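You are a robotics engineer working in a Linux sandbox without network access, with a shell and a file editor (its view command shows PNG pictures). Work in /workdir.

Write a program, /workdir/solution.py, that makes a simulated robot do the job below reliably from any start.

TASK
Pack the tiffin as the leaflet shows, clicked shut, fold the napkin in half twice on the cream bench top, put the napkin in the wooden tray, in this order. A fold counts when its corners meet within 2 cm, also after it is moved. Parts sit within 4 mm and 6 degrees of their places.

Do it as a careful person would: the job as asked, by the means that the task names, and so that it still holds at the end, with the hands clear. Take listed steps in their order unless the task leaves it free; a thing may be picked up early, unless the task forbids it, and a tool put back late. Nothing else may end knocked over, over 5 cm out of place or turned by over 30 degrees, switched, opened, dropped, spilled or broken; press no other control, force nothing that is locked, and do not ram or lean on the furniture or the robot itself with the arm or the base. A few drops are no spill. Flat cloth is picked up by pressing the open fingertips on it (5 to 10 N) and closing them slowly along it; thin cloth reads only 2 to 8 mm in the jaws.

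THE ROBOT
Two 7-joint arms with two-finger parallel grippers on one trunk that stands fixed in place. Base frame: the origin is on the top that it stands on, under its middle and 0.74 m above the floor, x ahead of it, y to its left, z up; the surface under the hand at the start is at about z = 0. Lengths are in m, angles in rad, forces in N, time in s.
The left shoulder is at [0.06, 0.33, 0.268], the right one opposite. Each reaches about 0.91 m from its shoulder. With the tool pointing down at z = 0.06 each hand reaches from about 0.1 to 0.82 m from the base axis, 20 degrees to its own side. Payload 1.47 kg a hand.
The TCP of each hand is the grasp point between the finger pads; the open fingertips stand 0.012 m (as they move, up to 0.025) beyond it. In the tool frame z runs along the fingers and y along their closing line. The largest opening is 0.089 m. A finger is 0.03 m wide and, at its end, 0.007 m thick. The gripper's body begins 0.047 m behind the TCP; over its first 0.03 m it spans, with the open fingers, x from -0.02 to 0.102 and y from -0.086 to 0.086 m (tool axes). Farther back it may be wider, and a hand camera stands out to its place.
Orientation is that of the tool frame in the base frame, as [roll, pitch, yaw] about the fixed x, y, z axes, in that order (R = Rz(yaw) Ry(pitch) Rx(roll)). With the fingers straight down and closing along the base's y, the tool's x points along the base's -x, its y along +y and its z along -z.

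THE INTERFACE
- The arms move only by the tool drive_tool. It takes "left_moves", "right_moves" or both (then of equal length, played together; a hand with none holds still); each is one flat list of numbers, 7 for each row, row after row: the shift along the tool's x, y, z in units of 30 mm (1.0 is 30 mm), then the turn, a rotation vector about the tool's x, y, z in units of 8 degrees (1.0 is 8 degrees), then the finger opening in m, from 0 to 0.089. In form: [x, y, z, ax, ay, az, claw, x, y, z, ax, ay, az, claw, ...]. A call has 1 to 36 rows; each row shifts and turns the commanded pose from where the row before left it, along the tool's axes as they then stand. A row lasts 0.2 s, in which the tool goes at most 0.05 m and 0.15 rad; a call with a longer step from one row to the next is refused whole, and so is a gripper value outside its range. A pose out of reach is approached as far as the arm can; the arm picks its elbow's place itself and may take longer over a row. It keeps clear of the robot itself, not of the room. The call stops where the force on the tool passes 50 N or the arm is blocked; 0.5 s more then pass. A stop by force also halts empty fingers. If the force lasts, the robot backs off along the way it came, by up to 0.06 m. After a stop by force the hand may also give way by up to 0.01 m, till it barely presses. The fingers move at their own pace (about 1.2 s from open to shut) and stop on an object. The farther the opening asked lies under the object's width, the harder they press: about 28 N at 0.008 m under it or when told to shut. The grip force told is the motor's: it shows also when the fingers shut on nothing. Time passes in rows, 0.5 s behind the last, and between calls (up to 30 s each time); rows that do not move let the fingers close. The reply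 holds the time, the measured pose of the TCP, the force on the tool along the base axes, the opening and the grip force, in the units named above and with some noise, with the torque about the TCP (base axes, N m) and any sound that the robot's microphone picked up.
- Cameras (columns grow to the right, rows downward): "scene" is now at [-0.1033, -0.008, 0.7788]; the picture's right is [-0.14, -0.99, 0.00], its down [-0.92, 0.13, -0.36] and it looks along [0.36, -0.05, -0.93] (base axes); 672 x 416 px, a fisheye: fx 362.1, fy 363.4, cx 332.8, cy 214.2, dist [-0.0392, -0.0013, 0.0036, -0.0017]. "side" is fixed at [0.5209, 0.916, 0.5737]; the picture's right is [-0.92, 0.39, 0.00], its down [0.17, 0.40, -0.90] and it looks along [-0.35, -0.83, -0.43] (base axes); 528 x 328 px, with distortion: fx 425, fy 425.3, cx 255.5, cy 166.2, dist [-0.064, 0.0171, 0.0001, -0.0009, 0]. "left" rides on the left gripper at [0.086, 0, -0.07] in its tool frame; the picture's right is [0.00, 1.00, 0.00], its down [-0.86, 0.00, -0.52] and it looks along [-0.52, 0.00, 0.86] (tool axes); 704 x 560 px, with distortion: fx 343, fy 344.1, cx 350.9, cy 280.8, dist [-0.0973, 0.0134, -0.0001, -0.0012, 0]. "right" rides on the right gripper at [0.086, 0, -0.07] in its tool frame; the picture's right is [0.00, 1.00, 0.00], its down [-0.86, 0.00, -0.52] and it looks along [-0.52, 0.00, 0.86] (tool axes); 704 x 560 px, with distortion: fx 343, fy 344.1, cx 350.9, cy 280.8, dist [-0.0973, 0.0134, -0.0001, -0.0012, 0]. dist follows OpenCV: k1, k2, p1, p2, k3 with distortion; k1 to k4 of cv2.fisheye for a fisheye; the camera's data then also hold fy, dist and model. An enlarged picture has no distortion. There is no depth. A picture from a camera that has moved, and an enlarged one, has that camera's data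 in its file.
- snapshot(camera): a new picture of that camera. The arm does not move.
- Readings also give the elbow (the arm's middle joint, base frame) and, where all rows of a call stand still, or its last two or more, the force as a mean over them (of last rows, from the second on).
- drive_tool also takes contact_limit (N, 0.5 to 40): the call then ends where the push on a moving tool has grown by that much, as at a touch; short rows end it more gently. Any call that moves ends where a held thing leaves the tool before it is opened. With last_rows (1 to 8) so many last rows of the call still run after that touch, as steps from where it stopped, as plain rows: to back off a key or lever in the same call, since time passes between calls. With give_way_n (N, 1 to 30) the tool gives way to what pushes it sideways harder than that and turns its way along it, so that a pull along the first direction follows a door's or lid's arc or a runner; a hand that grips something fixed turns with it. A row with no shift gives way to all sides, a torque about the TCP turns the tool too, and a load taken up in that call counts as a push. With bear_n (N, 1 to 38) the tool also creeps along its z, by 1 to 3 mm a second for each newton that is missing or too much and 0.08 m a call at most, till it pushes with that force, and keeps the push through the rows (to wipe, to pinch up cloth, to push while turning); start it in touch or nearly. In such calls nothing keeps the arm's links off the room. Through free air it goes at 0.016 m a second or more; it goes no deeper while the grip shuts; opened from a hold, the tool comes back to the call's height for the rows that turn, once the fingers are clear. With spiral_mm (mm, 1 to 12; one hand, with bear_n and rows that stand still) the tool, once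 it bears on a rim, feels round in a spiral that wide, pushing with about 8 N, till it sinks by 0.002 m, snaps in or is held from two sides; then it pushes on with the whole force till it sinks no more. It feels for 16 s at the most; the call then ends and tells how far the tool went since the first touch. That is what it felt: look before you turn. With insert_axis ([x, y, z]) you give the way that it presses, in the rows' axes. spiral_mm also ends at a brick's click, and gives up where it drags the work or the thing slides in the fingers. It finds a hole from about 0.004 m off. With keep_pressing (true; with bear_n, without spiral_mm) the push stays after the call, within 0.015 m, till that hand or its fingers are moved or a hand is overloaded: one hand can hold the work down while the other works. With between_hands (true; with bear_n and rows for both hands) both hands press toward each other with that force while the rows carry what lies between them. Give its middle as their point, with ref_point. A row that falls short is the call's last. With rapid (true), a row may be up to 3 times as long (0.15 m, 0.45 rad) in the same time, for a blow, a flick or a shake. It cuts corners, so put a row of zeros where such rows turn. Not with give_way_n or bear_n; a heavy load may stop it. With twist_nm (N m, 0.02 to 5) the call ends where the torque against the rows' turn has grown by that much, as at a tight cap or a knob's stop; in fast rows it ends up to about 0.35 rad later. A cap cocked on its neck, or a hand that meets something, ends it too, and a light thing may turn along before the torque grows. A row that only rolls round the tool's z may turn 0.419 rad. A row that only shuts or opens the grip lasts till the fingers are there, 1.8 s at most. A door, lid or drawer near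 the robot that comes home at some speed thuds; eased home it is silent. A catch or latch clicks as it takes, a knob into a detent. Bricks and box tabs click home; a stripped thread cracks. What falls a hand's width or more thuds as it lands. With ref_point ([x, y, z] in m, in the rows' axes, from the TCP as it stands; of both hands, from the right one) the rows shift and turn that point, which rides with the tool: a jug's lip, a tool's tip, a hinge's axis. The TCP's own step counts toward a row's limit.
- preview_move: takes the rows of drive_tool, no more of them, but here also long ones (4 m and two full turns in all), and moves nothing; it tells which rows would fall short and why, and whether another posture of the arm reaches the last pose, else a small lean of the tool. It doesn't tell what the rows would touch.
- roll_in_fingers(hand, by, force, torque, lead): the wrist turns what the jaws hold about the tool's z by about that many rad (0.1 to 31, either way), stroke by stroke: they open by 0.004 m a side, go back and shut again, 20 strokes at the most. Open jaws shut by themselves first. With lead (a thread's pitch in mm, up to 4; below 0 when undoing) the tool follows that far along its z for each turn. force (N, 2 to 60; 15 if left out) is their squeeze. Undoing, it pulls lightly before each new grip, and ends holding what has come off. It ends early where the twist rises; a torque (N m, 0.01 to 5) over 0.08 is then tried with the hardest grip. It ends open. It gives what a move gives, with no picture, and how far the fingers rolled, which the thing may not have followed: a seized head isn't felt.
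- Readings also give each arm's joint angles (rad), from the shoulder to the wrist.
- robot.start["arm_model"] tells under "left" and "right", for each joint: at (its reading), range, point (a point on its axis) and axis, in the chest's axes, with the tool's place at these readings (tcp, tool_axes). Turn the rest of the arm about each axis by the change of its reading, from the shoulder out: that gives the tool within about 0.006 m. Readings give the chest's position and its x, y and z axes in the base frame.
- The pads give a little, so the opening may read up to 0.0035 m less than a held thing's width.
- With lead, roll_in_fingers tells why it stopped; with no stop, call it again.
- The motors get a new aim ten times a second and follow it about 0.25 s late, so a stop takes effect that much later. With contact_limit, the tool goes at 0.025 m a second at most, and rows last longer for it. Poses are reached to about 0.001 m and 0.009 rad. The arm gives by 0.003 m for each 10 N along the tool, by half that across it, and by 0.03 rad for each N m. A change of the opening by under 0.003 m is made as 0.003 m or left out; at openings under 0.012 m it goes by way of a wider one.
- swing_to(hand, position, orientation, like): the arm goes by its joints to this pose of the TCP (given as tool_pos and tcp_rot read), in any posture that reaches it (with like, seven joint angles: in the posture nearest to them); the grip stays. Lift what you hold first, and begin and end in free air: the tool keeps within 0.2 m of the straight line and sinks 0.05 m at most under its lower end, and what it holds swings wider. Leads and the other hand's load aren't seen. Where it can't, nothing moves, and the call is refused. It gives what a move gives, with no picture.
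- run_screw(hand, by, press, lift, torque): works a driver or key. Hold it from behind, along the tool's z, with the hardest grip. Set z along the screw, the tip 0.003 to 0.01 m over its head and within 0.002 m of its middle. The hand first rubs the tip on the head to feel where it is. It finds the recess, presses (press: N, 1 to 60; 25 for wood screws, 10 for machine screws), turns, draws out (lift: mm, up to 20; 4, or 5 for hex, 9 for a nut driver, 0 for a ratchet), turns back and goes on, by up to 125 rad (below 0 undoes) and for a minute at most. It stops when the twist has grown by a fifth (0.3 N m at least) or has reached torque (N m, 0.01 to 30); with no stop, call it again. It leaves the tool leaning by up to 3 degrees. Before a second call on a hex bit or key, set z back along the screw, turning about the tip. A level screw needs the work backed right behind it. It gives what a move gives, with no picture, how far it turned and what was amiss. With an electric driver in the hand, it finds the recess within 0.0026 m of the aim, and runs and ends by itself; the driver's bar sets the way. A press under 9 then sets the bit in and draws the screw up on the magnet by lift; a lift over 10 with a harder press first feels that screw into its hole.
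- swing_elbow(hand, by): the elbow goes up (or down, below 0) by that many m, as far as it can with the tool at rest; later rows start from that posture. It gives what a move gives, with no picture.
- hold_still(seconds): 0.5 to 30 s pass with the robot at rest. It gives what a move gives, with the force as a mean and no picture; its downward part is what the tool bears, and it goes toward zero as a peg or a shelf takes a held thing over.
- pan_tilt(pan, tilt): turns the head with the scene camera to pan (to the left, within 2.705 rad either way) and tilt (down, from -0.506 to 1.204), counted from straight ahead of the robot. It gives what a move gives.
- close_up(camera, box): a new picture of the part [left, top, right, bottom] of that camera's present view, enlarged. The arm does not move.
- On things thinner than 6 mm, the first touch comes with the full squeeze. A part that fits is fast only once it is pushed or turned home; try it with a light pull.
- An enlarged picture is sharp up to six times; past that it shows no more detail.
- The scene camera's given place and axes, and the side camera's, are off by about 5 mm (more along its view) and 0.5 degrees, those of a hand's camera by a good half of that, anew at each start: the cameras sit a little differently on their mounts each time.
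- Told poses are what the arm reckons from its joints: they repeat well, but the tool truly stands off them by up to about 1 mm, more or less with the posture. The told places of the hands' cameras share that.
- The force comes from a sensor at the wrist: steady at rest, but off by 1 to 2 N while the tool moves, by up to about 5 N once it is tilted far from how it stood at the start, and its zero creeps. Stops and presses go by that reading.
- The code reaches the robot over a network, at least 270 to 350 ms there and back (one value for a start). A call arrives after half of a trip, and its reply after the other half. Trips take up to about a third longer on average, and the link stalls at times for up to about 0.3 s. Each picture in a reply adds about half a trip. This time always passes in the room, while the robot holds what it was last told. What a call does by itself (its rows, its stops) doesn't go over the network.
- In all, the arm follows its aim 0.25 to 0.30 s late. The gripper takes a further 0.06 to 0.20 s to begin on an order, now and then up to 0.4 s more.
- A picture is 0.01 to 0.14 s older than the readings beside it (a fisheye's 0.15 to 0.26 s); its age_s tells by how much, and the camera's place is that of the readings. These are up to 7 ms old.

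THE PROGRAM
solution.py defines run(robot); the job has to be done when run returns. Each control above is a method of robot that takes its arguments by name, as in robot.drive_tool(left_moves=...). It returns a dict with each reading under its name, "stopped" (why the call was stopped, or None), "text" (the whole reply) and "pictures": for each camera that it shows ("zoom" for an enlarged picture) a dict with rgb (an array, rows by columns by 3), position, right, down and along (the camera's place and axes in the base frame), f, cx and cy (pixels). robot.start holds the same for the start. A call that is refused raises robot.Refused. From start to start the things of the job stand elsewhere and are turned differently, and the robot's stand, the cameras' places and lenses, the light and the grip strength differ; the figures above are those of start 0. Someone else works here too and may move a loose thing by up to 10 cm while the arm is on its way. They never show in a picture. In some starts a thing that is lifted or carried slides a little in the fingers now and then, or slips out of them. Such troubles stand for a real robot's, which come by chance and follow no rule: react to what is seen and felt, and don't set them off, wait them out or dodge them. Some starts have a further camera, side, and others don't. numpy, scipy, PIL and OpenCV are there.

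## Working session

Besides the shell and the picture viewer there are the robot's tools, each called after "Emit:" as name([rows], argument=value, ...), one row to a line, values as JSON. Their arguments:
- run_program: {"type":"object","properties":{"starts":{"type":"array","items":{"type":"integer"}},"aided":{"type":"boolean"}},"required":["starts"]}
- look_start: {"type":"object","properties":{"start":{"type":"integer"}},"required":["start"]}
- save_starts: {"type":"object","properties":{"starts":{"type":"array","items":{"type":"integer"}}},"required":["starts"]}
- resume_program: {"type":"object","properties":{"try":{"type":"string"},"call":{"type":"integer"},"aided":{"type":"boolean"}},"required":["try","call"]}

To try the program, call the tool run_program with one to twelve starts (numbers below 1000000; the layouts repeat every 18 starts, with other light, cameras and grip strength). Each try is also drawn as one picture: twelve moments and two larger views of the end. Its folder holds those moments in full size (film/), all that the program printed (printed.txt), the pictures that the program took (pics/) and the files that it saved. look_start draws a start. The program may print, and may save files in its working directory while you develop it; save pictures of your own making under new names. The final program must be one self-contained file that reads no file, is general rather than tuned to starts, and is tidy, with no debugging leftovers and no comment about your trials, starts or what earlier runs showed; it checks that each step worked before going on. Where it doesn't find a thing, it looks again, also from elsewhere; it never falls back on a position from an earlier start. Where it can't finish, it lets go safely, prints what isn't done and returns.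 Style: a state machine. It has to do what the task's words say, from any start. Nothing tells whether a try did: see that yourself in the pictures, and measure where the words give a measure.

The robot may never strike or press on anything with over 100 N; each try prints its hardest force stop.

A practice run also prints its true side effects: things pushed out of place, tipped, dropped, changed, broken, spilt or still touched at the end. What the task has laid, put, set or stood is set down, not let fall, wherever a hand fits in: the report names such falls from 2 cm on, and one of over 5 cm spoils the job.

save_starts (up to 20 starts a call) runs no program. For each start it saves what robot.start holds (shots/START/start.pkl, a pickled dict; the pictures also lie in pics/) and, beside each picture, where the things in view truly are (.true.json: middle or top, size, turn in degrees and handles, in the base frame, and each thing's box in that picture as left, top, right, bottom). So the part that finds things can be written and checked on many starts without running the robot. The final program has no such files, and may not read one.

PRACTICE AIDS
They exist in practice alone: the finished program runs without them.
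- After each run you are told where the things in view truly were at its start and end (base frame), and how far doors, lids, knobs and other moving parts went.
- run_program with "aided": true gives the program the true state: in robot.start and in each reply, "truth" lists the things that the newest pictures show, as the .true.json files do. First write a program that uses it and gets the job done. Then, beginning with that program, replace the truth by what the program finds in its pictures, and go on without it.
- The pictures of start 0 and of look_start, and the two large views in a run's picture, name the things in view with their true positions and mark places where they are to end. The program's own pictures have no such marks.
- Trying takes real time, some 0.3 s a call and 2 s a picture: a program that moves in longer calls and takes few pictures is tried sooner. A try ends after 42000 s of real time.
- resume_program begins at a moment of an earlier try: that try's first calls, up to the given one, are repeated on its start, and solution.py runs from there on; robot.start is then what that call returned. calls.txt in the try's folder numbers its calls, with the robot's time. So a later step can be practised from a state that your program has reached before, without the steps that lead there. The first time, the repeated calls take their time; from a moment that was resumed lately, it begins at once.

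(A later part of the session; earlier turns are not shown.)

```bash
cd /workdir && wc -l src/*.py && cat src/60_napkin.py
```

```text
   139 src/10_base.py
   278 src/20_see.py
    68 src/25_shapes.py
   459 src/30_move.py
    58 src/35_eyes.py
    70 src/40_find.py
   183 src/42_things.py
   143 src/45_gingham.py
   232 src/50_scout.py
   404 src/55_pack.py
   462 src/60_napkin.py
   140 src/70_job.py
  2636 total


# ------------------------------------------------------ folding the napkin
# Both hands lift the cloth by a line across it and trail it down onto the bench: near a hem to spread
# it, and in the middle to fold it. A hem's frame lies in its middle, with x across the cloth. A pin is
# the place between the fingertips, with x out toward the hem. Ways are rows of (across, height, roll).

CORNERS = upright((0, -SIDE / 2), 0), upright((0, SIDE / 2), -np.pi / 2)
MIDLINE = upright((SIDE / 4, 0), np.pi / 2)    # of the napkin folded once, from its hem
SIDES = (-1, -1), (1, 1), (1, -1)    # where the hands' cameras may be
HALF, NIP, SPREAD_DEPTH, FOLD_DEPTH = 0.128, 0.032, 0.048, 0.15
STRIP_HALF, STRIP_NIP = 0.054, 0.062
SPLAYS = np.array([(0.15, 0.3), (0.3, 0.15), (0.2, 0.2), (0.3, 0.3)])
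CREASE_DEPTH, CREASE_NIP = 0.017, 0.035
HANG = -0.06, 0.3
SPREAD = [HANG, (-0.06, 0.26), (0.215, 0.05)]
FIRST_FOLD = [(-0.02, 0.2), (0.02, 0.15), (-0.125, 0.03), (-0.148, 0.008)]
END_PINCH = -0.0815
FOLD_OVER = [(END_PINCH, 0.015), (END_PINCH + 0.014, 0.04), (-0.025, 0.057), (0.02, 0.057)]
LANDING = [(0.05, 0.04), (0.0735, 0.012)]
STROKES = 0.0335, 0.07
TO_TRAY = [(0, 0.008, 0), (0.15, 0.04, 0.5), (0.35, 0.05, 1), (0.8, 0.05, 1), (1, 0.03, 1)]    # share of the way first


def pin_on(hem, across, height=0.0, roll=0.0, aside=0.0):
    return hem @ upright(vector(across, aside, height), np.pi) @ turn(Y, roll)


def hem_at(corner, index):
    """The hem that has this as its first or second corner."""
    return raised(corner.pose, -corner.pose[2, 3]) @ inverse(CORNERS[index])


def pin_at(corner, index, depth):
    """Where to pinch the edge that runs off a hem's first or second corner."""
    return pin_on(hem_at(corner, index), depth, aside=(2 * index - 1) * HALF)


def jaws(pin, side, width=0.0, height=0.0, roll=0.0, lag=0.0):
    """The tool pose with the fingertips along the pin's x; with a lag of 1 the inner one is on the pin."""
    frame = raised(pin, height) @ turn(Y, roll) @ shift(vector(lag * width / 2, 0))
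    return by_tips(frame @ pointing(side * np.pi / 2), width)


def eased(arm, pin):
    """The pin leaning toward a far shoulder and away from the other arm's column; level on the bench."""
    point = place_of(pin)
    inward, off = (arm.shoulder - point) * [1, 1, 0], (point - arm.shoulder * [1, -1, 0]) * [1, 1, 0]
    lean = (unit(inward) * np.clip(3 * (norm(inward) - 0.45), 0, 0.6)[..., None]
            + unit(off) * np.clip(3 * (0.24 - norm(off)), 0, 0.25)[..., None])
    return shift(point) @ spin(np.cross(Z, lean) * np.clip(point[..., 2:] / 0.05 - 0.3, 0, 1)) @ turn_of(pin)


def strip_holds(line, along, splays):
    """Each hand's pin and side on the strip: close together and leaning apart, with the cameras outward."""
    return [(pin_on(line, along, aside=end * STRIP_HALF) @ turn(X, end * splay), -end) for end, splay in zip((-1, 1), splays)]


def over_strip(line, sense, points, splays, width=0.0, lag=0):
    """Both arms' ways along the points, which count from the strip's middle in the sense of the fold."""
    poses = [[jaws(*hold, width, height, 0, sense * lag) for hold in strip_holds(line, sense * along, splays)]
             for along, height in points]
    return [list(way) for way in zip(*poses)]


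def chained(*ways):
    return [sum(some, []) for some in zip(*ways)]


def fold_over(line, sense, splays):
    """Both arms' ways through the whole second fold."""
    return chained(over_strip(line, sense, [(END_PINCH, 0.2), (END_PINCH, 0)], splays, STRIP_NIP, 1),
                   over_strip(line, sense, [(STROKES[-1], 0), (STROKES[-1], 0.1)], splays, OPEN, -1))


class Folder:
    """Spreads the napkin, folds it and carries it."""

    def __init__(self, mover, eyes):
        self.mover, self.eyes, self.room = mover, eyes, mover.room
        self.middle = self.site = self.sides = self.half = None
        self.hem = self.tops = self.sense = self.splays = self.quarter = None

    # Looking

    def look_down(self, point, radius, distance, height=0.002):
        arm = self.mover.left if point[1] > 0.08 else self.mover.right
        return Gingham(self.eyes.look_at(arm, point * [1, 1, 0], radius, distance), point, radius, height)

    def inspect(self):
        """Looks for the napkin till it lies in the middle of a picture. Gives that."""
        stations = [blend(self.room.tray, self.room.board, share)[:3, 3] for share in (0.35, 0.7, 0, 1)]
        for _ in range(7):
            if self.middle is None and stations:
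                self.middle = stations.pop(0)
            if self.middle is not None:
                gingham, old = self.look_down(self.middle, 0.27, 0.42), self.middle
                cloth = gingham.cloth()
                self.middle = cloth.mean(0) if len(cloth) > 3000 else None
                if self.middle is not None and norm(self.middle - old) < 0.07:
                    return gingham
        raise Setback('the napkin is not to be seen')

    def sight(self, arm, corner, origin):
        """The corner once more, by the stripes of a square that the hand's camera has below it."""
        middle = apply(corner.pose, (*np.add(origin, 0.03), 0))
        seen = Gingham(self.eyes.close_up(arm.name, middle, 0.06), middle, 0.08).face(corner.pose, corner.hems, origin)
        self.note('sight', round(float(seen.score), 2), mm(apply(inverse(corner.pose) @ seen.pose, (*origin, 0))[:2] - origin))
        if seen.score < 0.25:
            raise Setback('the napkin no longer lies as it did')
        return seen

    def flat_pair(self, gingham):
        """The two corners of a hem, if the napkin lies flat from there to beyond its middle."""
        for pair in gingham.pairs():
            span = place_of(pair[1].pose - pair[0].pose)
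            if abs(norm(span) - SIDE + 0.01) < 0.025:
                scores = [gingham.face(corner.pose, corner.hems, origin).score for corner, origin in zip(pair, MIDWAY)]
                self.note('pair', mm(norm(span)), round(heading(span) / DEG), np.round([c.score for c in pair] + scores, 2))
                if min(scores) > 0.45:
                    return pair
        return None

    def check_strip(self):
        """Sees that the halves lie on each other, and at which end the lower one stands out."""
        gingham = self.look_down(apply(self.hem, SIDE / 4 * X), 0.2, 0.41, 0.003)
        box, size = gingham.box(self.hem)
        self.tops = [gingham.face(box @ shift(-SIDE / 4 * X) @ frame, top.hems) for frame, top in zip(CORNERS, self.tops)]
        first, second = (place_of(top.pose) * [1, 1, 0] for top in self.tops)
        self.hem = upright((first + second) / 2, heading(second - first) - np.pi / 2)
        across, along = np.array([gingham.overhang(self.tops[0]), gingham.overhang(self.tops[1])[::-1]]).T
        width = size[0] - max(across.max(), 0)
        self.note('strip', mm(size), mm(norm(second - first)), 'across', mm(across), 'along', mm(along), np.round([top.score for top in self.tops], 2))
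        if (min(top.score for top in self.tops) < 0.4 or abs(norm(second - first) - SIDE) > 0.012
                or max(*across, *along) > 0.016 or abs(width - SIDE / 2) > 0.012):
            raise Setback('the corners of the first fold do not meet')
        self.sense = -1 if along[1] > along[0] + 0.004 else 1

    def check_quarter(self, height):
        """Sees that all four corners lie together. Gives the points that the napkin covers."""
        gingham = self.look_down(place_of(self.quarter), 0.15, 0.33, height + 0.004)
        box, size = gingham.box(self.quarter)
        index = int(self.sense > 0)
        top = gingham.face(box @ inverse(self.quarter_of(MIDLINE)) @ CORNERS[index], self.tops[index].opposite().hems)
        beyond = gingham.overhang(top)[::2 * index - 1]
        x, y, _ = local(box, gingham.cloth())
        crease = np.sort(np.r_[x[abs(y) < 0.025], [0] * 8])[-8]
        self.quarter = upright(place_of(box) * [1, 1, 0], yaw_of(box)) @ shift((crease - SIDE / 4) * X)
        self.note('quarter', mm(size), 'beyond', mm(beyond), 'top', mm(size - np.maximum(beyond, 0)), round(float(top.score), 2))
        if top.score < 0.2 or beyond.max() > 0.016 or abs(size - np.maximum(beyond, 0) - SIDE / 2).max() > 0.014:
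            raise Setback('the corners of the second fold do not meet')
        return gingham.cloth()

    # Planning

    def over_site(self, site, sides, points, half=HALF):
        """Both arms' ways along the points, so far to either side of the site's middle."""
        splay = np.maximum(HALF - half, 0) / 0.15
        return [[jaws(eased(arm, pin_on(site, *point, aside=end * half) @ turn(X, end * splay)), side)
                 for point in points] for arm, end, side in zip(self.mover.arms, (-1, 1), sides)]

    def over_pins(self, pins, sides, heights):
        return [[jaws(eased(arm, raised(pin, height)), side, NIP) for height in heights]
                for arm, pin, side in zip(self.mover.arms, pins, sides)]

    def roomy_sites(self, outline, yaws, count):
        """Places on the bench at which this outline has room, and how much."""
        x, y, yaw = choices(np.arange(0.14, 0.48, 0.015), self.room.tray[1, 3] + np.arange(0.1, 0.7, 0.015), yaws)
        sites = np.random.default_rng(0).permutation(upright(vector(x, y), yaw))
        sites = sites[self.room.free_top(apply(sites, outline.mean(0))) > 0.075]
        room = np.minimum(self.room.free_top(apply(sites, outline)).min(1), 0.02)
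        best = np.argsort(-room, kind='stable')[:count]
        return sites[best], room[best]

    def best_site(self, sides, points):
        """Where to lay the napkin along these points so that the next fold can follow, and the merit of that."""
        length = -SIDE / 2 if points is FIRST_FOLD else SIDE - SPREAD_DEPTH
        outline = np.vstack([rectangle(length / 2 * X, half, SIDE / 2, 12)[:, :3] for half in (abs(length) / 2 + 0.012, 0.03)])
        sites, room = self.roomy_sites(outline, np.arange(-160, -30, 10) * DEG, 700)
        after = [(-SIDE / 2, 0.1)] if points is FIRST_FOLD else [(SIDE / 2, 0.008), (SIDE / 2, 0.1)]
        gaps = self.mover.plan_both(self.over_site(sites, sides, [HANG, *points, *after, HANG]), NIP)[0]
        if points is FIRST_FOLD:
            lines = sites @ turn(Z, np.pi) @ MIDLINE
            gaps = np.minimum(gaps, np.max([self.mover.plan_both(fold_over(lines, 1, splays), OPEN)[0] for splays in SPLAYS], axis=0))
        merits = np.where((gaps > 0) & (room > 0), np.minimum(gaps, 0.02) + room + 0.02 - 0.005 * abs(yaw_of(sites) + np.pi / 2) - 0.01 * abs(apply(sites, length / 2 * X)[:, 1]), -1)
        return sites[merits.argmax()], merits.max()

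    def quarter_of(self, line):
        """The frame of the napkin folded over at this line, with x toward the thick crease."""
        return line @ upright(self.sense * SIDE / 4 * X, np.pi * (self.sense > 0))

    def reach_for(self, pins, merits, points, ignore=()):
        """Brings both hands over the best of these pairs of pins. Gives its number, or None if none will do."""
        mover, plans = self.mover, []
        for sides in SIDES:
            site, merit = self.best_site(sides, points)
            gaps = mover.plan_both(self.over_pins(pins, sides, [0]), NIP + 0.006, ignore)[0]
            some = np.argsort(np.where(gaps > 0, -merits - np.minimum(gaps, 0.02), np.inf))[:300]
            ways = chained(self.over_site(site, sides, [HANG]), self.over_pins(pins[:, some], sides, (0.2, 0, 0.2)),
                           self.over_site(site, sides, points[:1], np.minimum(apart(*pins[:, some]) / 2, HALF)),
                           self.over_site(site, sides, points))
            gaps, postures = mover.plan_both(ways, NIP, ignore)
            plans += [(merit + merits[i] + 3 * min(gap, 0.012), i, site, sides, posture)
                      for i, gap, posture in zip(some, gaps, postures) if gap > 0.002 and merit > 0]
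        if not plans:
            return None
        _, best, self.site, self.sides, postures = max(plans, key=lambda plan: plan[0])
        self.note('site', mm(self.site[:2, 3]), round(yaw_of(self.site) / DEG), self.sides)
        self.take_up(self.over_site(self.site, self.sides, [HANG]), postures, NIP)
        self.both(self.over_pins(pins[:, best], self.sides, [0.2, 0.12]))
        return best

    # Moving

    def take_up(self, ways, postures, width):
        """Brings both arms to where their ways begin."""
        mover = self.mover
        mover.rest(mover.left)
        mover.rows({arm: [(arm.aim, width)] * 2 for arm in mover.arms})
        for i in (1, 0):
            mover.travel(mover.arms[i], ways[i][0], postures[i])

    def follow(self, ways, **options):
        """Goes along the ways, also after cloth has slid out of the fingers: the rest of it is still laid down."""
        for _ in range(4):
            with suppress(Slipped):
                return self.mover.drive(ways, **options)
            self.note('slid', [arm.width for arm in ways])
            arm, way = next(iter(ways.items()))
            nearest = min(apart(np.array(way), arm.pose).argmin() + 1, len(way) - 1)
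            ways = {arm: way[nearest:] for arm, way in ways.items()}
        raise Setback('the napkin keeps slipping')

    def both(self, ways, **options):
        return self.follow(dict(zip(self.mover.arms, ways)), **options)

    def pinch(self, holds, width, roll=0.0, lag=0.0):
        """Bears on the cloth at each hand's pin and side, and closes the fingers along it."""
        def closing(arm):
            start = min(arm.width, width)
            widths = [start, start, *np.linspace(start, min(start, 0.012), int(width / 0.004)), 0, 0, 0]
            return [(shift(lag * (some - start) / 2 * holds[arm][0][:3, 0]) @ arm.aim, some) for some in widths]

        mover = self.mover
        mover.drive({arm: [jaws(*hold, width, height, roll, lag) for height in (0.03, 0.007)]
                     for arm, hold in holds.items()}, step=0.018)
        mover.rows({arm: [(arm.aim, width)] * 8 for arm in holds}, bear_n=8, keep_pressing=True)
        for _ in range(3):
            with suppress(Slipped):
                mover.rows({arm: closing(arm) for arm in holds}, bear_n=8)
                break
            self.note('left', [arm.width for arm in holds])
        self.follow({arm: [jaws(*hold, 0, 0.008)] * 3 for arm, hold in holds.items()})
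        self.note('w', [arm.width for arm in holds])
        if min(arm.width for arm in holds) < 0.001:
            raise Setback('the fingers closed on no cloth')

    def release(self, arms):
        """Lets the crease drop out of the fingers."""
        self.mover.rows({arm: [(arm.aim, width) for width in (0.012, 0.016, 0.016, 0.016)] for arm in arms})
        self.follow({arm: [backed(arm.aim, 0.035)] for arm in arms}, step=0.008)
        with suppress(FellShort):
            self.follow({arm: [raised(arm.aim, 0.08)] for arm in arms})

    def move_along(self, points, **options):
        return self.both(self.over_site(self.site, self.sides, points, self.half), **options)

    def trail(self, pins, points):
        """Pinches the napkin, draws it taut at the first point and lays it down along the others."""
        arms = self.mover.arms
        self.pinch(dict(zip(arms, zip(pins, self.sides))), NIP)
        self.both(self.over_pins(pins, self.sides, [0.2]), step=0.03)
        self.half = min(apart(*pins) / 2, HALF - 0.005)
        self.move_along(points[:1], step=0.03)
        self.half = HALF + 0.015
        taut = self.move_along(points[:1], step=0.001, contact_limit=2.5)
        span = norm(np.subtract(*(apply(arm.pose, finger_length(0) * Z) for arm in arms)))
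        self.half = min(span / 2 - 0.002, HALF + 0.003)
        self.note('hang', taut, round(span / 2, 4))
        self.move_along(points, step=0.015)
        across, *manner = points[-1]
        across += 0.012 * np.sign(across)
        ways = self.over_site(self.site, self.sides, [(across, *manner)], self.half)
        self.mover.rows({arm: [(arm.aim, 0.012), *[(way[0], NIP)] * 4] for arm, way in zip(arms, ways)})
        self.move_along([(across, 0.1, *manner[1:]), HANG])
        self.middle = apply(self.site, across / 2 * X)

    def let_down(self):
        """Lowers the hands that still hold cloth, and opens them."""
        holding = [arm for arm in self.mover.arms if arm.opening == 0 and not len(arm.load)]
        for height in (0.03, 0.06, 0.12, 0.2):
            ways = {arm: [raised(arm.aim, min(height - arm.aim[2, 3] + finger_length(0), 0))] for arm in holding}
            if ways and all(self.mover.plan(arm, [arm.aim, *way], 0, posture=arm.joints)[0][0] > 0 for arm, way in ways.items()):
                self.follow(ways, step=0.02)
                break
        for arm in holding:
            self.mover.grip(arm, NIP)

    # The steps

    def draw_clear(self, gingham):
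        """Slides the crumpled napkin off whatever it touches. Tells whether there was need to."""
        rim, corners, middle = gingham.rim(0.002), gingham.corners, gingham.cloth().mean(0) * [1, 1, 0]
        yaws, distances = choices(np.arange(0, 360, 20) * DEG, (0, 0.025, 0.04, 0.055))
        steps = shift(towards(yaws) * distances[:, None])
        room = self.room.free_top(apply(steps, rim)).min(1)
        self.note('room', mm(room[0]), mm(room.max()), len(gingham.pairs()))
        if room[0] > 0.012 or gingham.pairs():
            return False
        start = upright(middle, heading(place_of(corners[0].pose) - middle) if corners else 0) @ shift(0.022 * X)
        self.slide(start, steps @ start, np.minimum(room, 0.035) - 0.1 * distances, 0.085, np.array([90, -90, 70, -70, 110, -110]) * DEG)
        return True

    def by_edges(self, pair, depth, points, origins):
        """Lifts the napkin so far behind two corners and lays it down. Tells whether the hands had room for it."""
        span = place_of(pair[1].pose - pair[0].pose)
        order = 1 if abs(wrap(heading(span) + 0.3)) < np.pi / 2 else -1
        *leans, inset = choices((0, 0.2, 0.4), (0, 0.2, 0.4), (0, 0.012))
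        manners = [shift(vector(0, end * inset)) @ turn(X, end * lean) @ turn(Z, np.pi * (order < 0)) for end, lean in zip((-1, 1), leans)]
        pins = np.array([pin_at(corner, i, depth) @ manners[i] for i, corner in enumerate(pair)])[::order]
        best = self.reach_for(pins, -0.03 * sum(leans) - 0.5 * inset, points)
        if best is None:
            return False
        self.note('lean', leans[0][best], leans[1][best], inset[best])
        self.tops = [self.sight(*some) for some in zip(self.mover.arms[::order], pair, origins)]
        self.trail([pin_at(corner, i, depth) @ manners[i][best] for i, corner in enumerate(self.tops)][::order], points)
        self.tops = [top.opposite() if order > 0 else top for top in self.tops]
        return True

    def spread(self, gingham):
        """Hangs the napkin from two points at its edge, a little below two corners if it can, and lays it out."""
        for pair in gingham.pairs():
            if self.by_edges(pair, SPREAD_DEPTH, SPREAD, [(0.016, 0.016)] * 2):
                return
        self.note('rough')
        dice, points, corners = np.random.default_rng(len(gingham.cloth())), gingham.rim(0.02), gingham.corners
        points = points[self.room.free_top(points, ['tray']) > 0.02]
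        if not len(points):
            raise Setback('no edge of the napkin lies free')
        ends = dice.choice(points, (2, 150000))
        across = ends[1] - ends[0]
        keep = (norm(across) > 0.11) & (norm(across) < 0.32) & (abs(wrap(heading(across) + 0.5)) < 2)
        ends, across = ends[:, keep], across[keep]
        twists, leans = dice.uniform([[[-0.7]], [[-0.15]]], [[[0.7]], [[0.45]]], (2, 2, len(across)))
        pins = upright(ends, heading(across) + np.pi / 2 + twists) @ turn(X, leans * [[-1], [1]])
        deep = gingham.at(apply(pins, (SPREAD_DEPTH - 0.012) * X), gingham.mask().astype(np.float32))
        merits = np.minimum(norm(across), 0.25) + (0.02 * deep - 0.01 * twists ** 2 - 0.06 * leans ** 2).sum(0)
        for i, some in enumerate(pins):
            ideals = [pin_at(corner, i, SPREAD_DEPTH) for corner in corners]
            misses = [np.hypot(2 * apart(some, ideal), 0.1 * wrap(yaw_of(some) - yaw_of(ideal))) for ideal in ideals]
            merits -= np.min([np.full_like(merits, 0.2), *misses], axis=0)
        keep = np.argsort(-merits)[:2500]
        best = self.reach_for(pins[:, keep], merits[keep], SPREAD) if len(keep) else None
        if best is None:
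            raise Setback('the hands find no room to take the napkin')
        self.trail(pins[:, keep[best]], SPREAD)

    def first_fold(self, pair):
        """Lifts the napkin by the middles of two edges and lays it down. Tells whether the hands had room for it."""
        if not self.by_edges(pair, FOLD_DEPTH, FIRST_FOLD, MIDWAY):
            return False
        self.hem = self.site @ turn(Z, np.pi)
        return True

    def line_by(self, arm, index):
        """The strip's middle line, by the stripes at one of its ends as this hand sees them."""
        corner = Corner(self.hem @ CORNERS[index], self.tops[index].hems, 1)
        origin = (0.088 if arm is self.mover.left else 0.001), 0.001
        return hem_at(self.sight(arm, corner, origin[::1 - 2 * index]), index) @ MIDLINE

    def second_fold(self):
        """Pinches both layers at the end where the lower one stands out, and lays that end on the other."""
        mover, line, sense = self.mover, self.hem @ MIDLINE, self.sense
        gaps, postures = mover.plan_both(fold_over(line, sense, SPLAYS.T), OPEN)
        best = best_of(gaps, np.minimum(gaps, 0.008) - 0.01 * SPLAYS.sum(1), 'there is no room for the second fold')
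        splays = self.splays = SPLAYS[best]
        self.note('site', sense, splays, mm(gaps))
        self.take_up(fold_over(line, sense, splays), postures[best], STRIP_NIP)
        self.both(over_strip(line, sense, [(END_PINCH, 0.08)], splays, STRIP_NIP, 1))
        holds = {arm: strip_holds(self.line_by(arm, int(sense < 0)), sense * END_PINCH, splays)[i] for i, arm in enumerate(mover.arms)}
        self.pinch(holds, STRIP_NIP, lag=sense)
        self.both(over_strip(line, sense, FOLD_OVER, splays), step=0.01)
        line = self.line_by(mover.right, int(sense > 0))
        self.quarter = self.quarter_of(line)
        self.both(over_strip(line, sense, LANDING, splays), step=0.01)
        mover.rows({arm: [(arm.aim, width) for width in (0.012, 0.02, 0.03, 0.04, 0.04)] for arm in mover.arms})
        self.both([[raised(arm.aim, 0.03)] for arm in mover.arms], step=0.01)
        self.note('laid')
        for along in STROKES:
            self.stroke(line, along)
        self.both([[raised(arm.aim, 0.07)] for arm in mover.arms])
        self.middle = place_of(self.quarter)

    def stroke(self, line, along):
        """Holds the napkin down with one finger of each hand, while the other one smooths out the turned-back hem."""
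        mover, widths = self.mover, [0, 0.012, *np.linspace(0.012, OPEN, 20), OPEN]
        steps = chained(*[over_strip(line, self.sense, [(along, 0)], self.splays, width, -1) for width in widths])
        mover.rows({arm: [(arm.aim, 0)] * 2 for arm in mover.arms})
        self.both(over_strip(line, self.sense, [(along, 0.035), (along, 0.009)], self.splays), step=0.015)
        mover.rows({arm: [(arm.aim, 0)] * 8 for arm in mover.arms}, bear_n=4, keep_pressing=True)
        mover.rows({arm: [(shift(place_of(step - way[0])) @ arm.aim, width) for step, width in zip(way, widths)]
                    for arm, way in zip(mover.arms, steps)}, bear_n=4, keep_pressing=True)
        self.both([[raised(arm.aim, 0.03)] for arm in mover.arms], step=0.015)
        self.note('stroked')

    def slide(self, start, goals, merits, width, yaws):
        """Presses on the napkin, turns it where it lies and slides it to the best of these places. Gives that."""
        mover = self.mover
        which, yaws = choices(range(len(goals)), yaws)
        turned = upright(place_of(start), yaw_of(goals[which]))
        frames = [raised(start, 0.1), start, *(blend(start, turned, share) for share in (0.5, 1)), goals[which]]
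        way = [by_tips(raised(frame, 0.003) @ pointing(yaws), width) for frame in (*frames, raised(frames[-1], 0.1))]
        choice = mover.choose([way], width, merits[which], favour=0)
        if not choice:
            raise Setback('there is no way to slide the napkin')
        arm, best, posture = choice
        above, down, *onward, _ = (frames[best] for frames in way)
        self.note('slide', arm.name, mm(place_of(goals[which[best]] - start)), round(wrap(yaw_of(goals[which[best]]) - yaw_of(start)) / DEG))
        mover.rest(mover.other(arm))
        mover.grip(arm, width)
        mover.travel(arm, above, posture)
        mover.go(arm, raised(down, 0.03), raised(down, 0.008), step=0.018)
        mover.rows({arm: [(arm.aim, width)] * 10}, bear_n=4, keep_pressing=True)
        self.middle = place_of(goals[which[best]])
        for goal in onward:
            mover.go(arm, raised(goal, arm.aim[2, 3] - goal[2, 3]), step=0.012, bear_n=4, keep_pressing=True)
        mover.lift(arm, 0.1)
        return goals[which[best]]

    def face_tray(self):
        """Slides the folded napkin beside the tray, with its thick crease toward it."""
        yaws, distances, asides = choices(np.arange(4) * np.pi / 2, (0.235, 0.25, 0.27), (0, 0.01, -0.01, 0.025, -0.025))
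        goals = self.room.tray @ turn(Z, yaws) @ shift(vector(-distances, asides))
        outline = rectangle(0 * Z, SIDE / 4, SIDE / 4, 12)[:, :3]
        room = np.minimum(self.room.free_top(apply(goals, outline)).min(1), 0.015)
        start = raised(self.quarter, -self.quarter[2, 3])
        merits = room - 0.1 * distances - 0.1 * abs(asides) - 0.05 * apart(goals, start)
        self.quarter = self.slide(start, goals, merits, 0.05, np.arange(0, 360, 30) * DEG)

    def stow(self, depth):
        """Sweeps the thick crease into the fingers and trails the napkin over the rim into the tray."""
        mover, start = self.mover, self.quarter
        sides, leans, splays = choices((1, -1), (0.3, 0.15, 0), (0, 0.1, -0.1, 0.2, -0.2, 0.3, -0.3))
        pin = upright((SIDE / 4 - depth, 0), 0) @ turn(X, splays)
        goal = self.room.tray @ turn(Z, np.round(wrap(yaw_of(start) - yaw_of(self.room.tray)) / (np.pi / 2)) * np.pi / 2)
        way = [jaws(start @ pin, sides, CREASE_NIP, height, lag=1) for height in (0.1, 0)]
        way += [jaws(blend(start, goal @ shift(0.008 * X), share) @ pin, sides, 0, height, leans * lean)
                for share, height, lean in TO_TRAY]
        choice = mover.choose([way + [backed(way[-1], 0.035)]], CREASE_NIP, 0.05 * leans - 0.4 * abs(splays), favour=0)
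        if not choice:
            raise Setback('there is no way to the tray')
        arm, best, posture = choice
        self.note('stow', arm.name, sides[best], leans[best], splays[best])
        mover.rest(mover.other(arm))
        mover.grip(arm, CREASE_NIP)
        mover.travel(arm, way[0][best], posture)
        self.pinch({arm: (start @ pin[best], sides[best])}, CREASE_NIP, 2 * DEG, 1)
        self.note('mid')
        self.middle, self.quarter = place_of(goal), goal
        self.follow({arm: [some[best] for some in way[2:]]}, step=0.012)
        self.note('end')
        self.release([arm])
```

```bash
cd /workdir && cat src/70_job.py && cat dev/e_u.py dev/v4.py dev/x_job.py dev/x_common.py dev/job.sh dev/build.sh
```

```text
# ------------------------------------------------------- the state machine

class Job:
    """Each state is a method that is told how often it has failed, checks its work and gives the next state."""

    def __init__(self, robot):
        self.mover = Mover(robot)
        self.eyes = Eyes(self.mover)
        self.scout = Scout(self.mover, self.eyes)
        self.packer = Packer(self.mover, self.eyes, self.scout)
        self.folder = Folder(self.mover, self.eyes)
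        self.waiting, self.spreads = list(PARTS), 0
        self.to_do = ['packing the tiffin', 'folding the napkin', 'putting the napkin in the tray']
        self.after_setback = {self.check_first_fold: self.first_fold, self.check_second_fold: self.first_fold,
                              self.second_fold: self.check_first_fold, self.stow: self.check_second_fold,
                              self.check_tray: self.first_fold}

    def survey(self, failures):
        self.scout.survey(failures)
        self.scout.find_carrier_again(self.mover.left)
        return self.uncover

    def uncover(self, failures):
        """Frees the carrier if the napkin lies on it."""
        for _ in range(3):
            cloth = KDTree(self.folder.inspect().cloth()[:, :2])
            if len(self.scout.covered(cloth)) < 3:
                return self.calibrate
            self.packer.draw_out(cloth)
            self.scout.find_carrier_again(self.mover.left)
        raise Setback('the napkin stays on the carrier')

    def calibrate(self, failures):
        if failures:
            self.scout.find_carrier_again(self.mover.left)
        for arm, first in zip(self.mover.arms, (-120, -150)):
            self.scout.calibrate(arm, first + 35 * failures + np.array([0, 120, 240]))
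        return self.find_parts

    def find_parts(self, failures):
        if SPOON.name not in self.scout.places:
            self.scout.find_spoon()
        self.scout.search(PARTS[-2::-1], turned=0.6 * failures)
        return self.pack

    def pack(self, failures):
        self.packer.pack(self.waiting[0])
        self.note('PACKED', self.waiting[0].name)
        self.waiting.pop(0)
        if self.waiting:
            return self.park if self.waiting == [SPOON] else self.pack
        self.to_do.pop(0)
        return self.first_fold

    def park(self, failures):
        """Moves the tiffin to the emptied board, which frees the bench top for the napkin."""
        if failures:
            self.scout.find_carrier_again(self.mover.left)
        self.packer.park()
        return self.pack

    def first_fold(self, failures):
        gingham = self.folder.inspect()
        pair = self.folder.flat_pair(gingham)
        if pair and failures < 2 and self.folder.first_fold(pair):
            return self.check_first_fold
        self.spreads += 1
        if self.spreads > 14:
            raise Setback('the napkin does not come to lie flat')
        self.folder.spread(gingham)
        return self.first_fold

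    def check_first_fold(self, failures):
        self.folder.check_strip()
        return self.second_fold

    def second_fold(self, failures):
        if failures > 1:
            return self.first_fold
        self.folder.second_fold()
        return self.check_second_fold

    def check_second_fold(self, failures):
        self.folder.check_quarter(0)
        return self.stow

    def stow(self, failures):
        self.scout.find_tray(self.mover.right)
        self.folder.face_tray()
        self.folder.check_quarter(0)
        self.folder.stow(CREASE_DEPTH + 0.002 * failures)
        return self.check_tray

    def check_tray(self, failures):
        x, y, _ = local(self.mover.room.tray, self.folder.check_quarter(TRAY_FLOOR))
        self.note('in tray', mm(np.quantile(np.maximum(abs(x), abs(y)), 0.995)))
        if np.quantile(np.maximum(abs(x), abs(y)), 0.995) > TRAY_HALF - TRAY_WALL:
            raise Setback('the napkin does not lie inside the tray')
        self.to_do.clear()
        return None

    def recover(self, setback):
        """Sets down what the hands hold, opens them and draws them back."""
        with suppress(Setback):
            self.folder.let_down()
        for arm in self.mover.arms:
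            with suppress(Setback):
                if len(arm.load) and not isinstance(setback, Slipped):
                    self.packer.put_back(arm)
            with suppress(Setback):
                if len(arm.load) or arm.pose[2, 3] < 0.2:
                    self.packer.let_go(arm)
                    self.packer.clear_off(arm)

    def run(self, state):
        failures, setbacks = {}, 0
        while state:
            self.note('STATE', state.__name__)
            try:
                following = state(failures.get(state, 0))
                state, failures = following, {**failures, state: 0}
            except Setback as setback:
                print(f'{state.__name__}: {setback}')
                self.note('SETBACK', state.__name__, setback)
                self.recover(setback)
                failures[state], setbacks = failures.get(state, 0) + 1, setbacks + 1
                if failures[state] > 6 or setbacks > 40:
                    break
                state = self.after_setback.get(state, state)
        for arm in self.mover.arms:
            with suppress(Setback):
                self.mover.rest(arm)
        print('Not done: ' + ', '.join(self.to_do) if self.to_do else 'Done.')


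def run(robot):
    job = Job(robot)
    job.run(job.survey)
# resume from a strip: second fold, slide, stow; V[START] = (run, call, globals)
TRAY=True
def layer_notes(job, s):
    f = job.folder; old = f.note; st = {}
    def note(tag, *a):
        old(tag, *a)
        if tag == 'w': print('w', mm(np.array(a[0]) * 10), end=' ')
        if tag == 'strip' or tag == 'site' and f.hem is not None and 'o' not in st:
            c = apply(inverse(f.hem @ MIDLINE), s.corners()); d = np.argsort(c[:, 0]); pairs = [d[:2], d[2:]]
            top = [p[norm(s.corners()[p] - place_of(f.hem @ CORNERS[i])).argmin()] for i, p in enumerate(pairs)]
            if (top[0] - top[1]) % 2 == 0: top[1] = [q for q in pairs[1] if q != top[1]][0]
            low = [[q for q in p if q != t][0] for p, t in zip(pairs, top)]; st['o'] = [low[0], top[0], top[1], low[1]]
            print('S', str(mm((c[low] - c[top])[:, :2])).replace(' ', ''), end=' | ')
        if tag in ('laid', 'stroked', 'quarter', 'mid') and 'o' in st and (tag != 'stroked' or st.setdefault('n', []).append(1) or len(st['n']) % 2):
            c = apply(inverse(f.quarter), s.corners())[st['o'][::f.sense]] * [-1, -f.sense, 1]; z = c[:, 2] - c[:, 2].min(); d = c - c[2]
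            print(tag[0], f'x{mm(d[[0, 1, 3], 0])}', *([f'y{mm(d[[0, 1, 3], 1])} z{mm(z[:2])} ={mm(spread(c))}'] if tag == 'quarter' else []), sep='', end=' | ')
    f.note = note
def attempt(step, *a):
    try: return step(*a)
    except Setback as e: print(f'[{step.__name__}: {str(e)[:40]}]', end=' ')
def onward(job):
    f = job.folder
    job.note('STATE', 'second_fold'); f.second_fold(); attempt(f.check_quarter, 0); job.note('STATE', 'slide')
    if TRAY: job.scout.find_tray(job.mover.right); f.face_tray(); job.note('STATE', 'stow'); carry(job)
def carry(job):
    f = job.folder; attempt(f.check_quarter, 0); f.stow(CREASE_DEPTH); attempt(job.check_tray, 0)
def run(robot):
    try:
        r, call, values = V[START]; globals().update(values); mend_start(robot); job = Job(robot); BASE[0] = call; s = hook(job, robot)
        revive(job, f'/workdir/runs/{r:03d}_start{START}/st_{call}.pkl'); job.eyes.look('left'); job.eyes.look('right')
        layer_notes(job, s); job.folder.sense = 1; onward(job)
    except Exception: print(traceback.format_exc()[-400:].replace('^', '').replace('~', ''))
CALLS={0:120,1:88,11:104,15:103,17:117,2:120,4:118,5:109,6:126,7:117,8:97}
V={k:(107,CALLS[k],{}) for k in CALLS}

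import pickle, traceback
def hook(job, robot):
    m, e, k, p, f = job.mover, job.eyes, job.scout, job.packer, job.folder
    s = Spy(m, robot); log = open('log.txt', 'a')
    def true_carrier():
        t = s.t['tiffin carrier']; return upright([*t['centre'][:2], t['foot_top_z'][0]], t['yaw'] * DEG) @ shift([-0.011, 0.022, 0])
    def note(tag, *a):
        a = list(a)
        try:
            if tag in ('find', 'confirm', 'seat'):
                part, frame = a[:2]; t = s.t[{'cover': 'steel cover', 'handle': 'carrying handle', 'spoon': 'tiffin spoon', 'carrier': 'carrying handle'}.get(part.name, part.name)]
                if frame is not None:
                    own = {'handle': 0.0185 * Z, 'carrier': 0.0185 * Z, 'spoon': (0.005, 0, 0.053)}.get(part.name) if part.name in ('handle', 'spoon', 'carrier') else part.height / 2 * Z
                    frame = mm(apply(frame, own) - t['centre'])
                a[:2] = part.name, frame
                if tag == 'seat': a += ['true', mm(apply(inverse(true_carrier()), t['centre']) - part.seat), t['tilt']]
            if tag == 'check': d = inverse(true_carrier()) @ a[0]; a[0] = (mm(place_of(d)[:2]), round(float(yaw_of(d) / DEG), 1))
            if tag in ('strip', 'quarter'):
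                c = apply(inverse(f.hem if tag == 'strip' else f.quarter), np.array(s.t['napkin']['own_corners']))
                a += ['true', str(mm(c)).replace(' ', ''), *([mm(spread(c))] if tag == 'quarter' else [])]
        except KeyError: a = [x.name if hasattr(x, 'name') else mm(place_of(x)) if getattr(x, 'shape', 0) == (4, 4) else x for x in a]
        if tag == 'STATE':
            a += ['call', BASE[0] + s.n]
            pickle.dump(dict(state=a[0], room=m.room.__dict__, mounts=e.mounts, whites=e.whites, carrier=k.carrier, places=k.places, seated=k.seated, tried=p.tried, clicked=p.clicked, waiting=[q.name for q in job.waiting], spreads=job.spreads, to_do=job.to_do, aims=[(q.aim, q.opening) for q in m.arms],
                             folder={n: ([(c.pose, c.hems, c.score) for c in v] if n == 'tops' and v else v) for n, v in f.__dict__.items() if n in ('middle', 'hem', 'tops', 'sense', 'quarter')}), open(f'st_{BASE[0] + s.n}.pkl', 'wb'))
        print(f'{getattr(s, "time", 0):.0f}', tag, *a, file=log, flush=True)
    k.note = p.note = m.note = f.note = job.note = note
    return s
BASE = [0]
def revive(job, path):
    m, e, k, p, f = job.mover, job.eyes, job.scout, job.packer, job.folder
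    d = pickle.load(open(path, 'rb')); m.room.__dict__.update(d['room']); e.mounts, e.whites = d['mounts'], d['whites']; k.carrier, k.places, k.seated = d['carrier'], d['places'], d['seated']
    p.tried, p.clicked = d.get('tried', {}), d.get('clicked', set()); job.waiting = [NAMED[n] for n in d.get('waiting', [n.name for n in PARTS if n.name not in k.seated])]; job.spreads = d.get('spreads', 0)
    job.to_do = d.get('to_do', job.to_do); f.__dict__.update(d.get('folder', {}))
    if f.tops: f.tops = [Corner(*c) for c in f.tops]
    for arm, (aim, opening) in zip(m.arms, d.get('aims', [])): arm.aim, arm.opening = aim, opening
    return d.get('state')
def mend_start(robot):
    st = dict(pickle.load(open(f'/workdir/shots/{START % 18}/start.pkl', 'rb'))); st.update({k: v for k, v in robot.start.items() if k not in ('pictures', 'truth')})
    st['truth'] = robot.start.get('truth', []); robot.start = st
RESUME = {}
def run(robot):
    try:
        if START in RESUME:
            assert robot.start['time_s'] > 1, 'resume driver on a fresh start'
            r, call, *more = RESUME[START]; mend_start(robot); job = Job(robot); BASE[0] = call; hook(job, robot)
            state = revive(job, f'/workdir/runs/{r:03d}_start{START}/' + (more[0] if more else f'st_{call}.pkl')); job.eyes.look('left'); job.eyes.look('right')
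            job.run(getattr(job, more[1] if more[1:] else state))
        else: job = Job(robot); hook(job, robot); job.run(job.survey)
    except Exception: print(traceback.format_exc()[-700:])

import os
np.set_printoptions(precision=3, suppress=True, linewidth=200)
class Spy:
    def __init__(self, m, robot):
        self.t = {t['name']: t for t in robot.start.get('truth', [])}; self.m = m; call = m.call; self.n = 0
        def spy(control, **kw):
            try: r = call(control, **kw)
            except Setback as why: print('REFUSED', str(why)[:250], *([mm(kw['position']), np.round(kw['like'], 2), 'from', mm(place_of(m.arms[kw['hand'] == 'right'].pose)), np.round(m.arms[kw['hand'] == 'right'].joints, 2)] if 'like' in kw else []), file=open('log.txt', 'a')); raise
            self.n += 1
            for t in r.get('truth', []): self.t[t['name']] = t
            if 'time_s' in r: self.time = r['time_s']
            self.text = r['text']
            return r
        m.call = spy
    def corners(self, cam='scene'):
        self.m.call('snapshot', camera=cam); return np.array(self.t['napkin']['own_corners'])
def spread(c): return norm(c[:, None] - c).max()
def mm(x): return np.round(np.array(x) * 1000).astype(int).tolist()
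START = int(os.getcwd().split('start')[-1]) if 'start' in os.getcwd() else 0
def room_from_truth(room, t, packed=True):
    k = t['tiffin carrier']; C = upright([*k['centre'][:2], 0], k['yaw']*DEG) @ shift([-0.011, 0.022, 0])
    f = lambda x, y: tuple(apply(C, [x, y, 0])[:2])
    T = lambda x, y, r, z: tube((*f(x, y), z), r)
    room.tubes['carrier'] = [T(0, 0, 0.058, 0.008), T(0, -0.0785, 0.023, 0.012), T(0.0744, 0, 0.013, 0.037), T(0.0507, 0, 0.007, 0.155), T(-0.0507, 0, 0.007, 0.155)]
    room.tubes['tiffin'] = [T(0, 0, 0.06, 0.185), T(0, -0.0785, 0.023, 0.045), T(0.0744, 0, 0.015, 0.125)]
    k = t['napkin tray']; room.tray = upright([*k['top'][:2], 0], k['yaw']*DEG)
    k = t.get('yellow chopping board', {'centre': [0.35, 0.475] if t.get('tiffin spoon', {'centre': [1]})['centre'][0] > 0.18 else [0.3, 0.525], 'yaw': -90}); room.board = upright([*k['centre'][:2], 0], (k['yaw']+90)*DEG)
    k = t['leaflet']; room.leaflet = upright([*k['centre'][:2], 0], (k['yaw']+90)*DEG) @ shift([-0.0965, 0, 0])
    room.right = min(-0.44, room.tray[1, 3] - 0.18); room.front = t['cream bench top']['top'][0] + 0.38
    return C
def why(m, arm, goals, width, ignore=(), partner=NOBODY):
    goals = in_pieces([goals], 0.1, 0.6)[0]; out = []
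    for swing in (0, 1, -1):
        joints = arm.seeds(goals[0][None], swing)
        for n, g in enumerate(goals):
            joints, ok = arm.solve(g[None], joints)
            if not ok[0]: out.append(f'ik@{n}/{len(goals)} {np.round(joints[0], 1)}'); break
            column, upper, fore, _, hand = arm.balls(joints[0], width); links = np.vstack([upper, fore])
            terms = dict(hand=m.room.gap(hand, ignore), links=m.room.gap(links) - 0.01, self=ball_gap(hand, np.vstack([column, upper, MAST])) - 0.012, mast=ball_gap(links, MAST) - 0.015, fore=ball_gap(fore, column) + 0.01, partner=ball_gap(np.vstack([links, hand]), partner) - 0.016)
            k = min(terms, key=terms.get)
            if terms[k] < 0: out.append(f'{k}{mm(terms[k])}@{n}/{len(goals)}'); break
        else: return 'ok'
    return ','.join(out)
def setup(robot):
    m = Mover(robot); s = Spy(m, robot); e = Eyes(m); f = Folder(m, e)
    room_from_truth(m.room, s.t)
    def note(*a):
        c = s.corners() if a[0] in ('back', 'over', 'done', 'done2', 'hung', 'done3') else None
        if c is not None:
            c = apply(inverse(f.sheet), c)
            if a[0] in ('hung', 'done3'): c = c - c.mean(0)
        print(*a, *([] if c is None else [str(mm(c)).replace(' ', '')]), *([mm(spread(c))] if a[0] in ('done2', 'done3') else []), end='\n' if a[0] in ('done', 'done2', 'done3') else '; ')
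        return c
    f.note = note
    return m, s, e, f
#!/bin/bash
# job.sh ['START: (run, call[, pkl, state])', ...] [extra devfile]
cd /workdir; echo "RESUME = {$1}" > /tmp/e_job.py
dev/build.sh dev/x_common.py dev/x_job.py $2 /tmp/e_job.py; python3 -c "import solution"
#!/bin/bash
cd /workdir; cat src/*.py > dev/lib.py; cat dev/lib.py "$@" > solution.py; python3 -m py_compile solution.py
```

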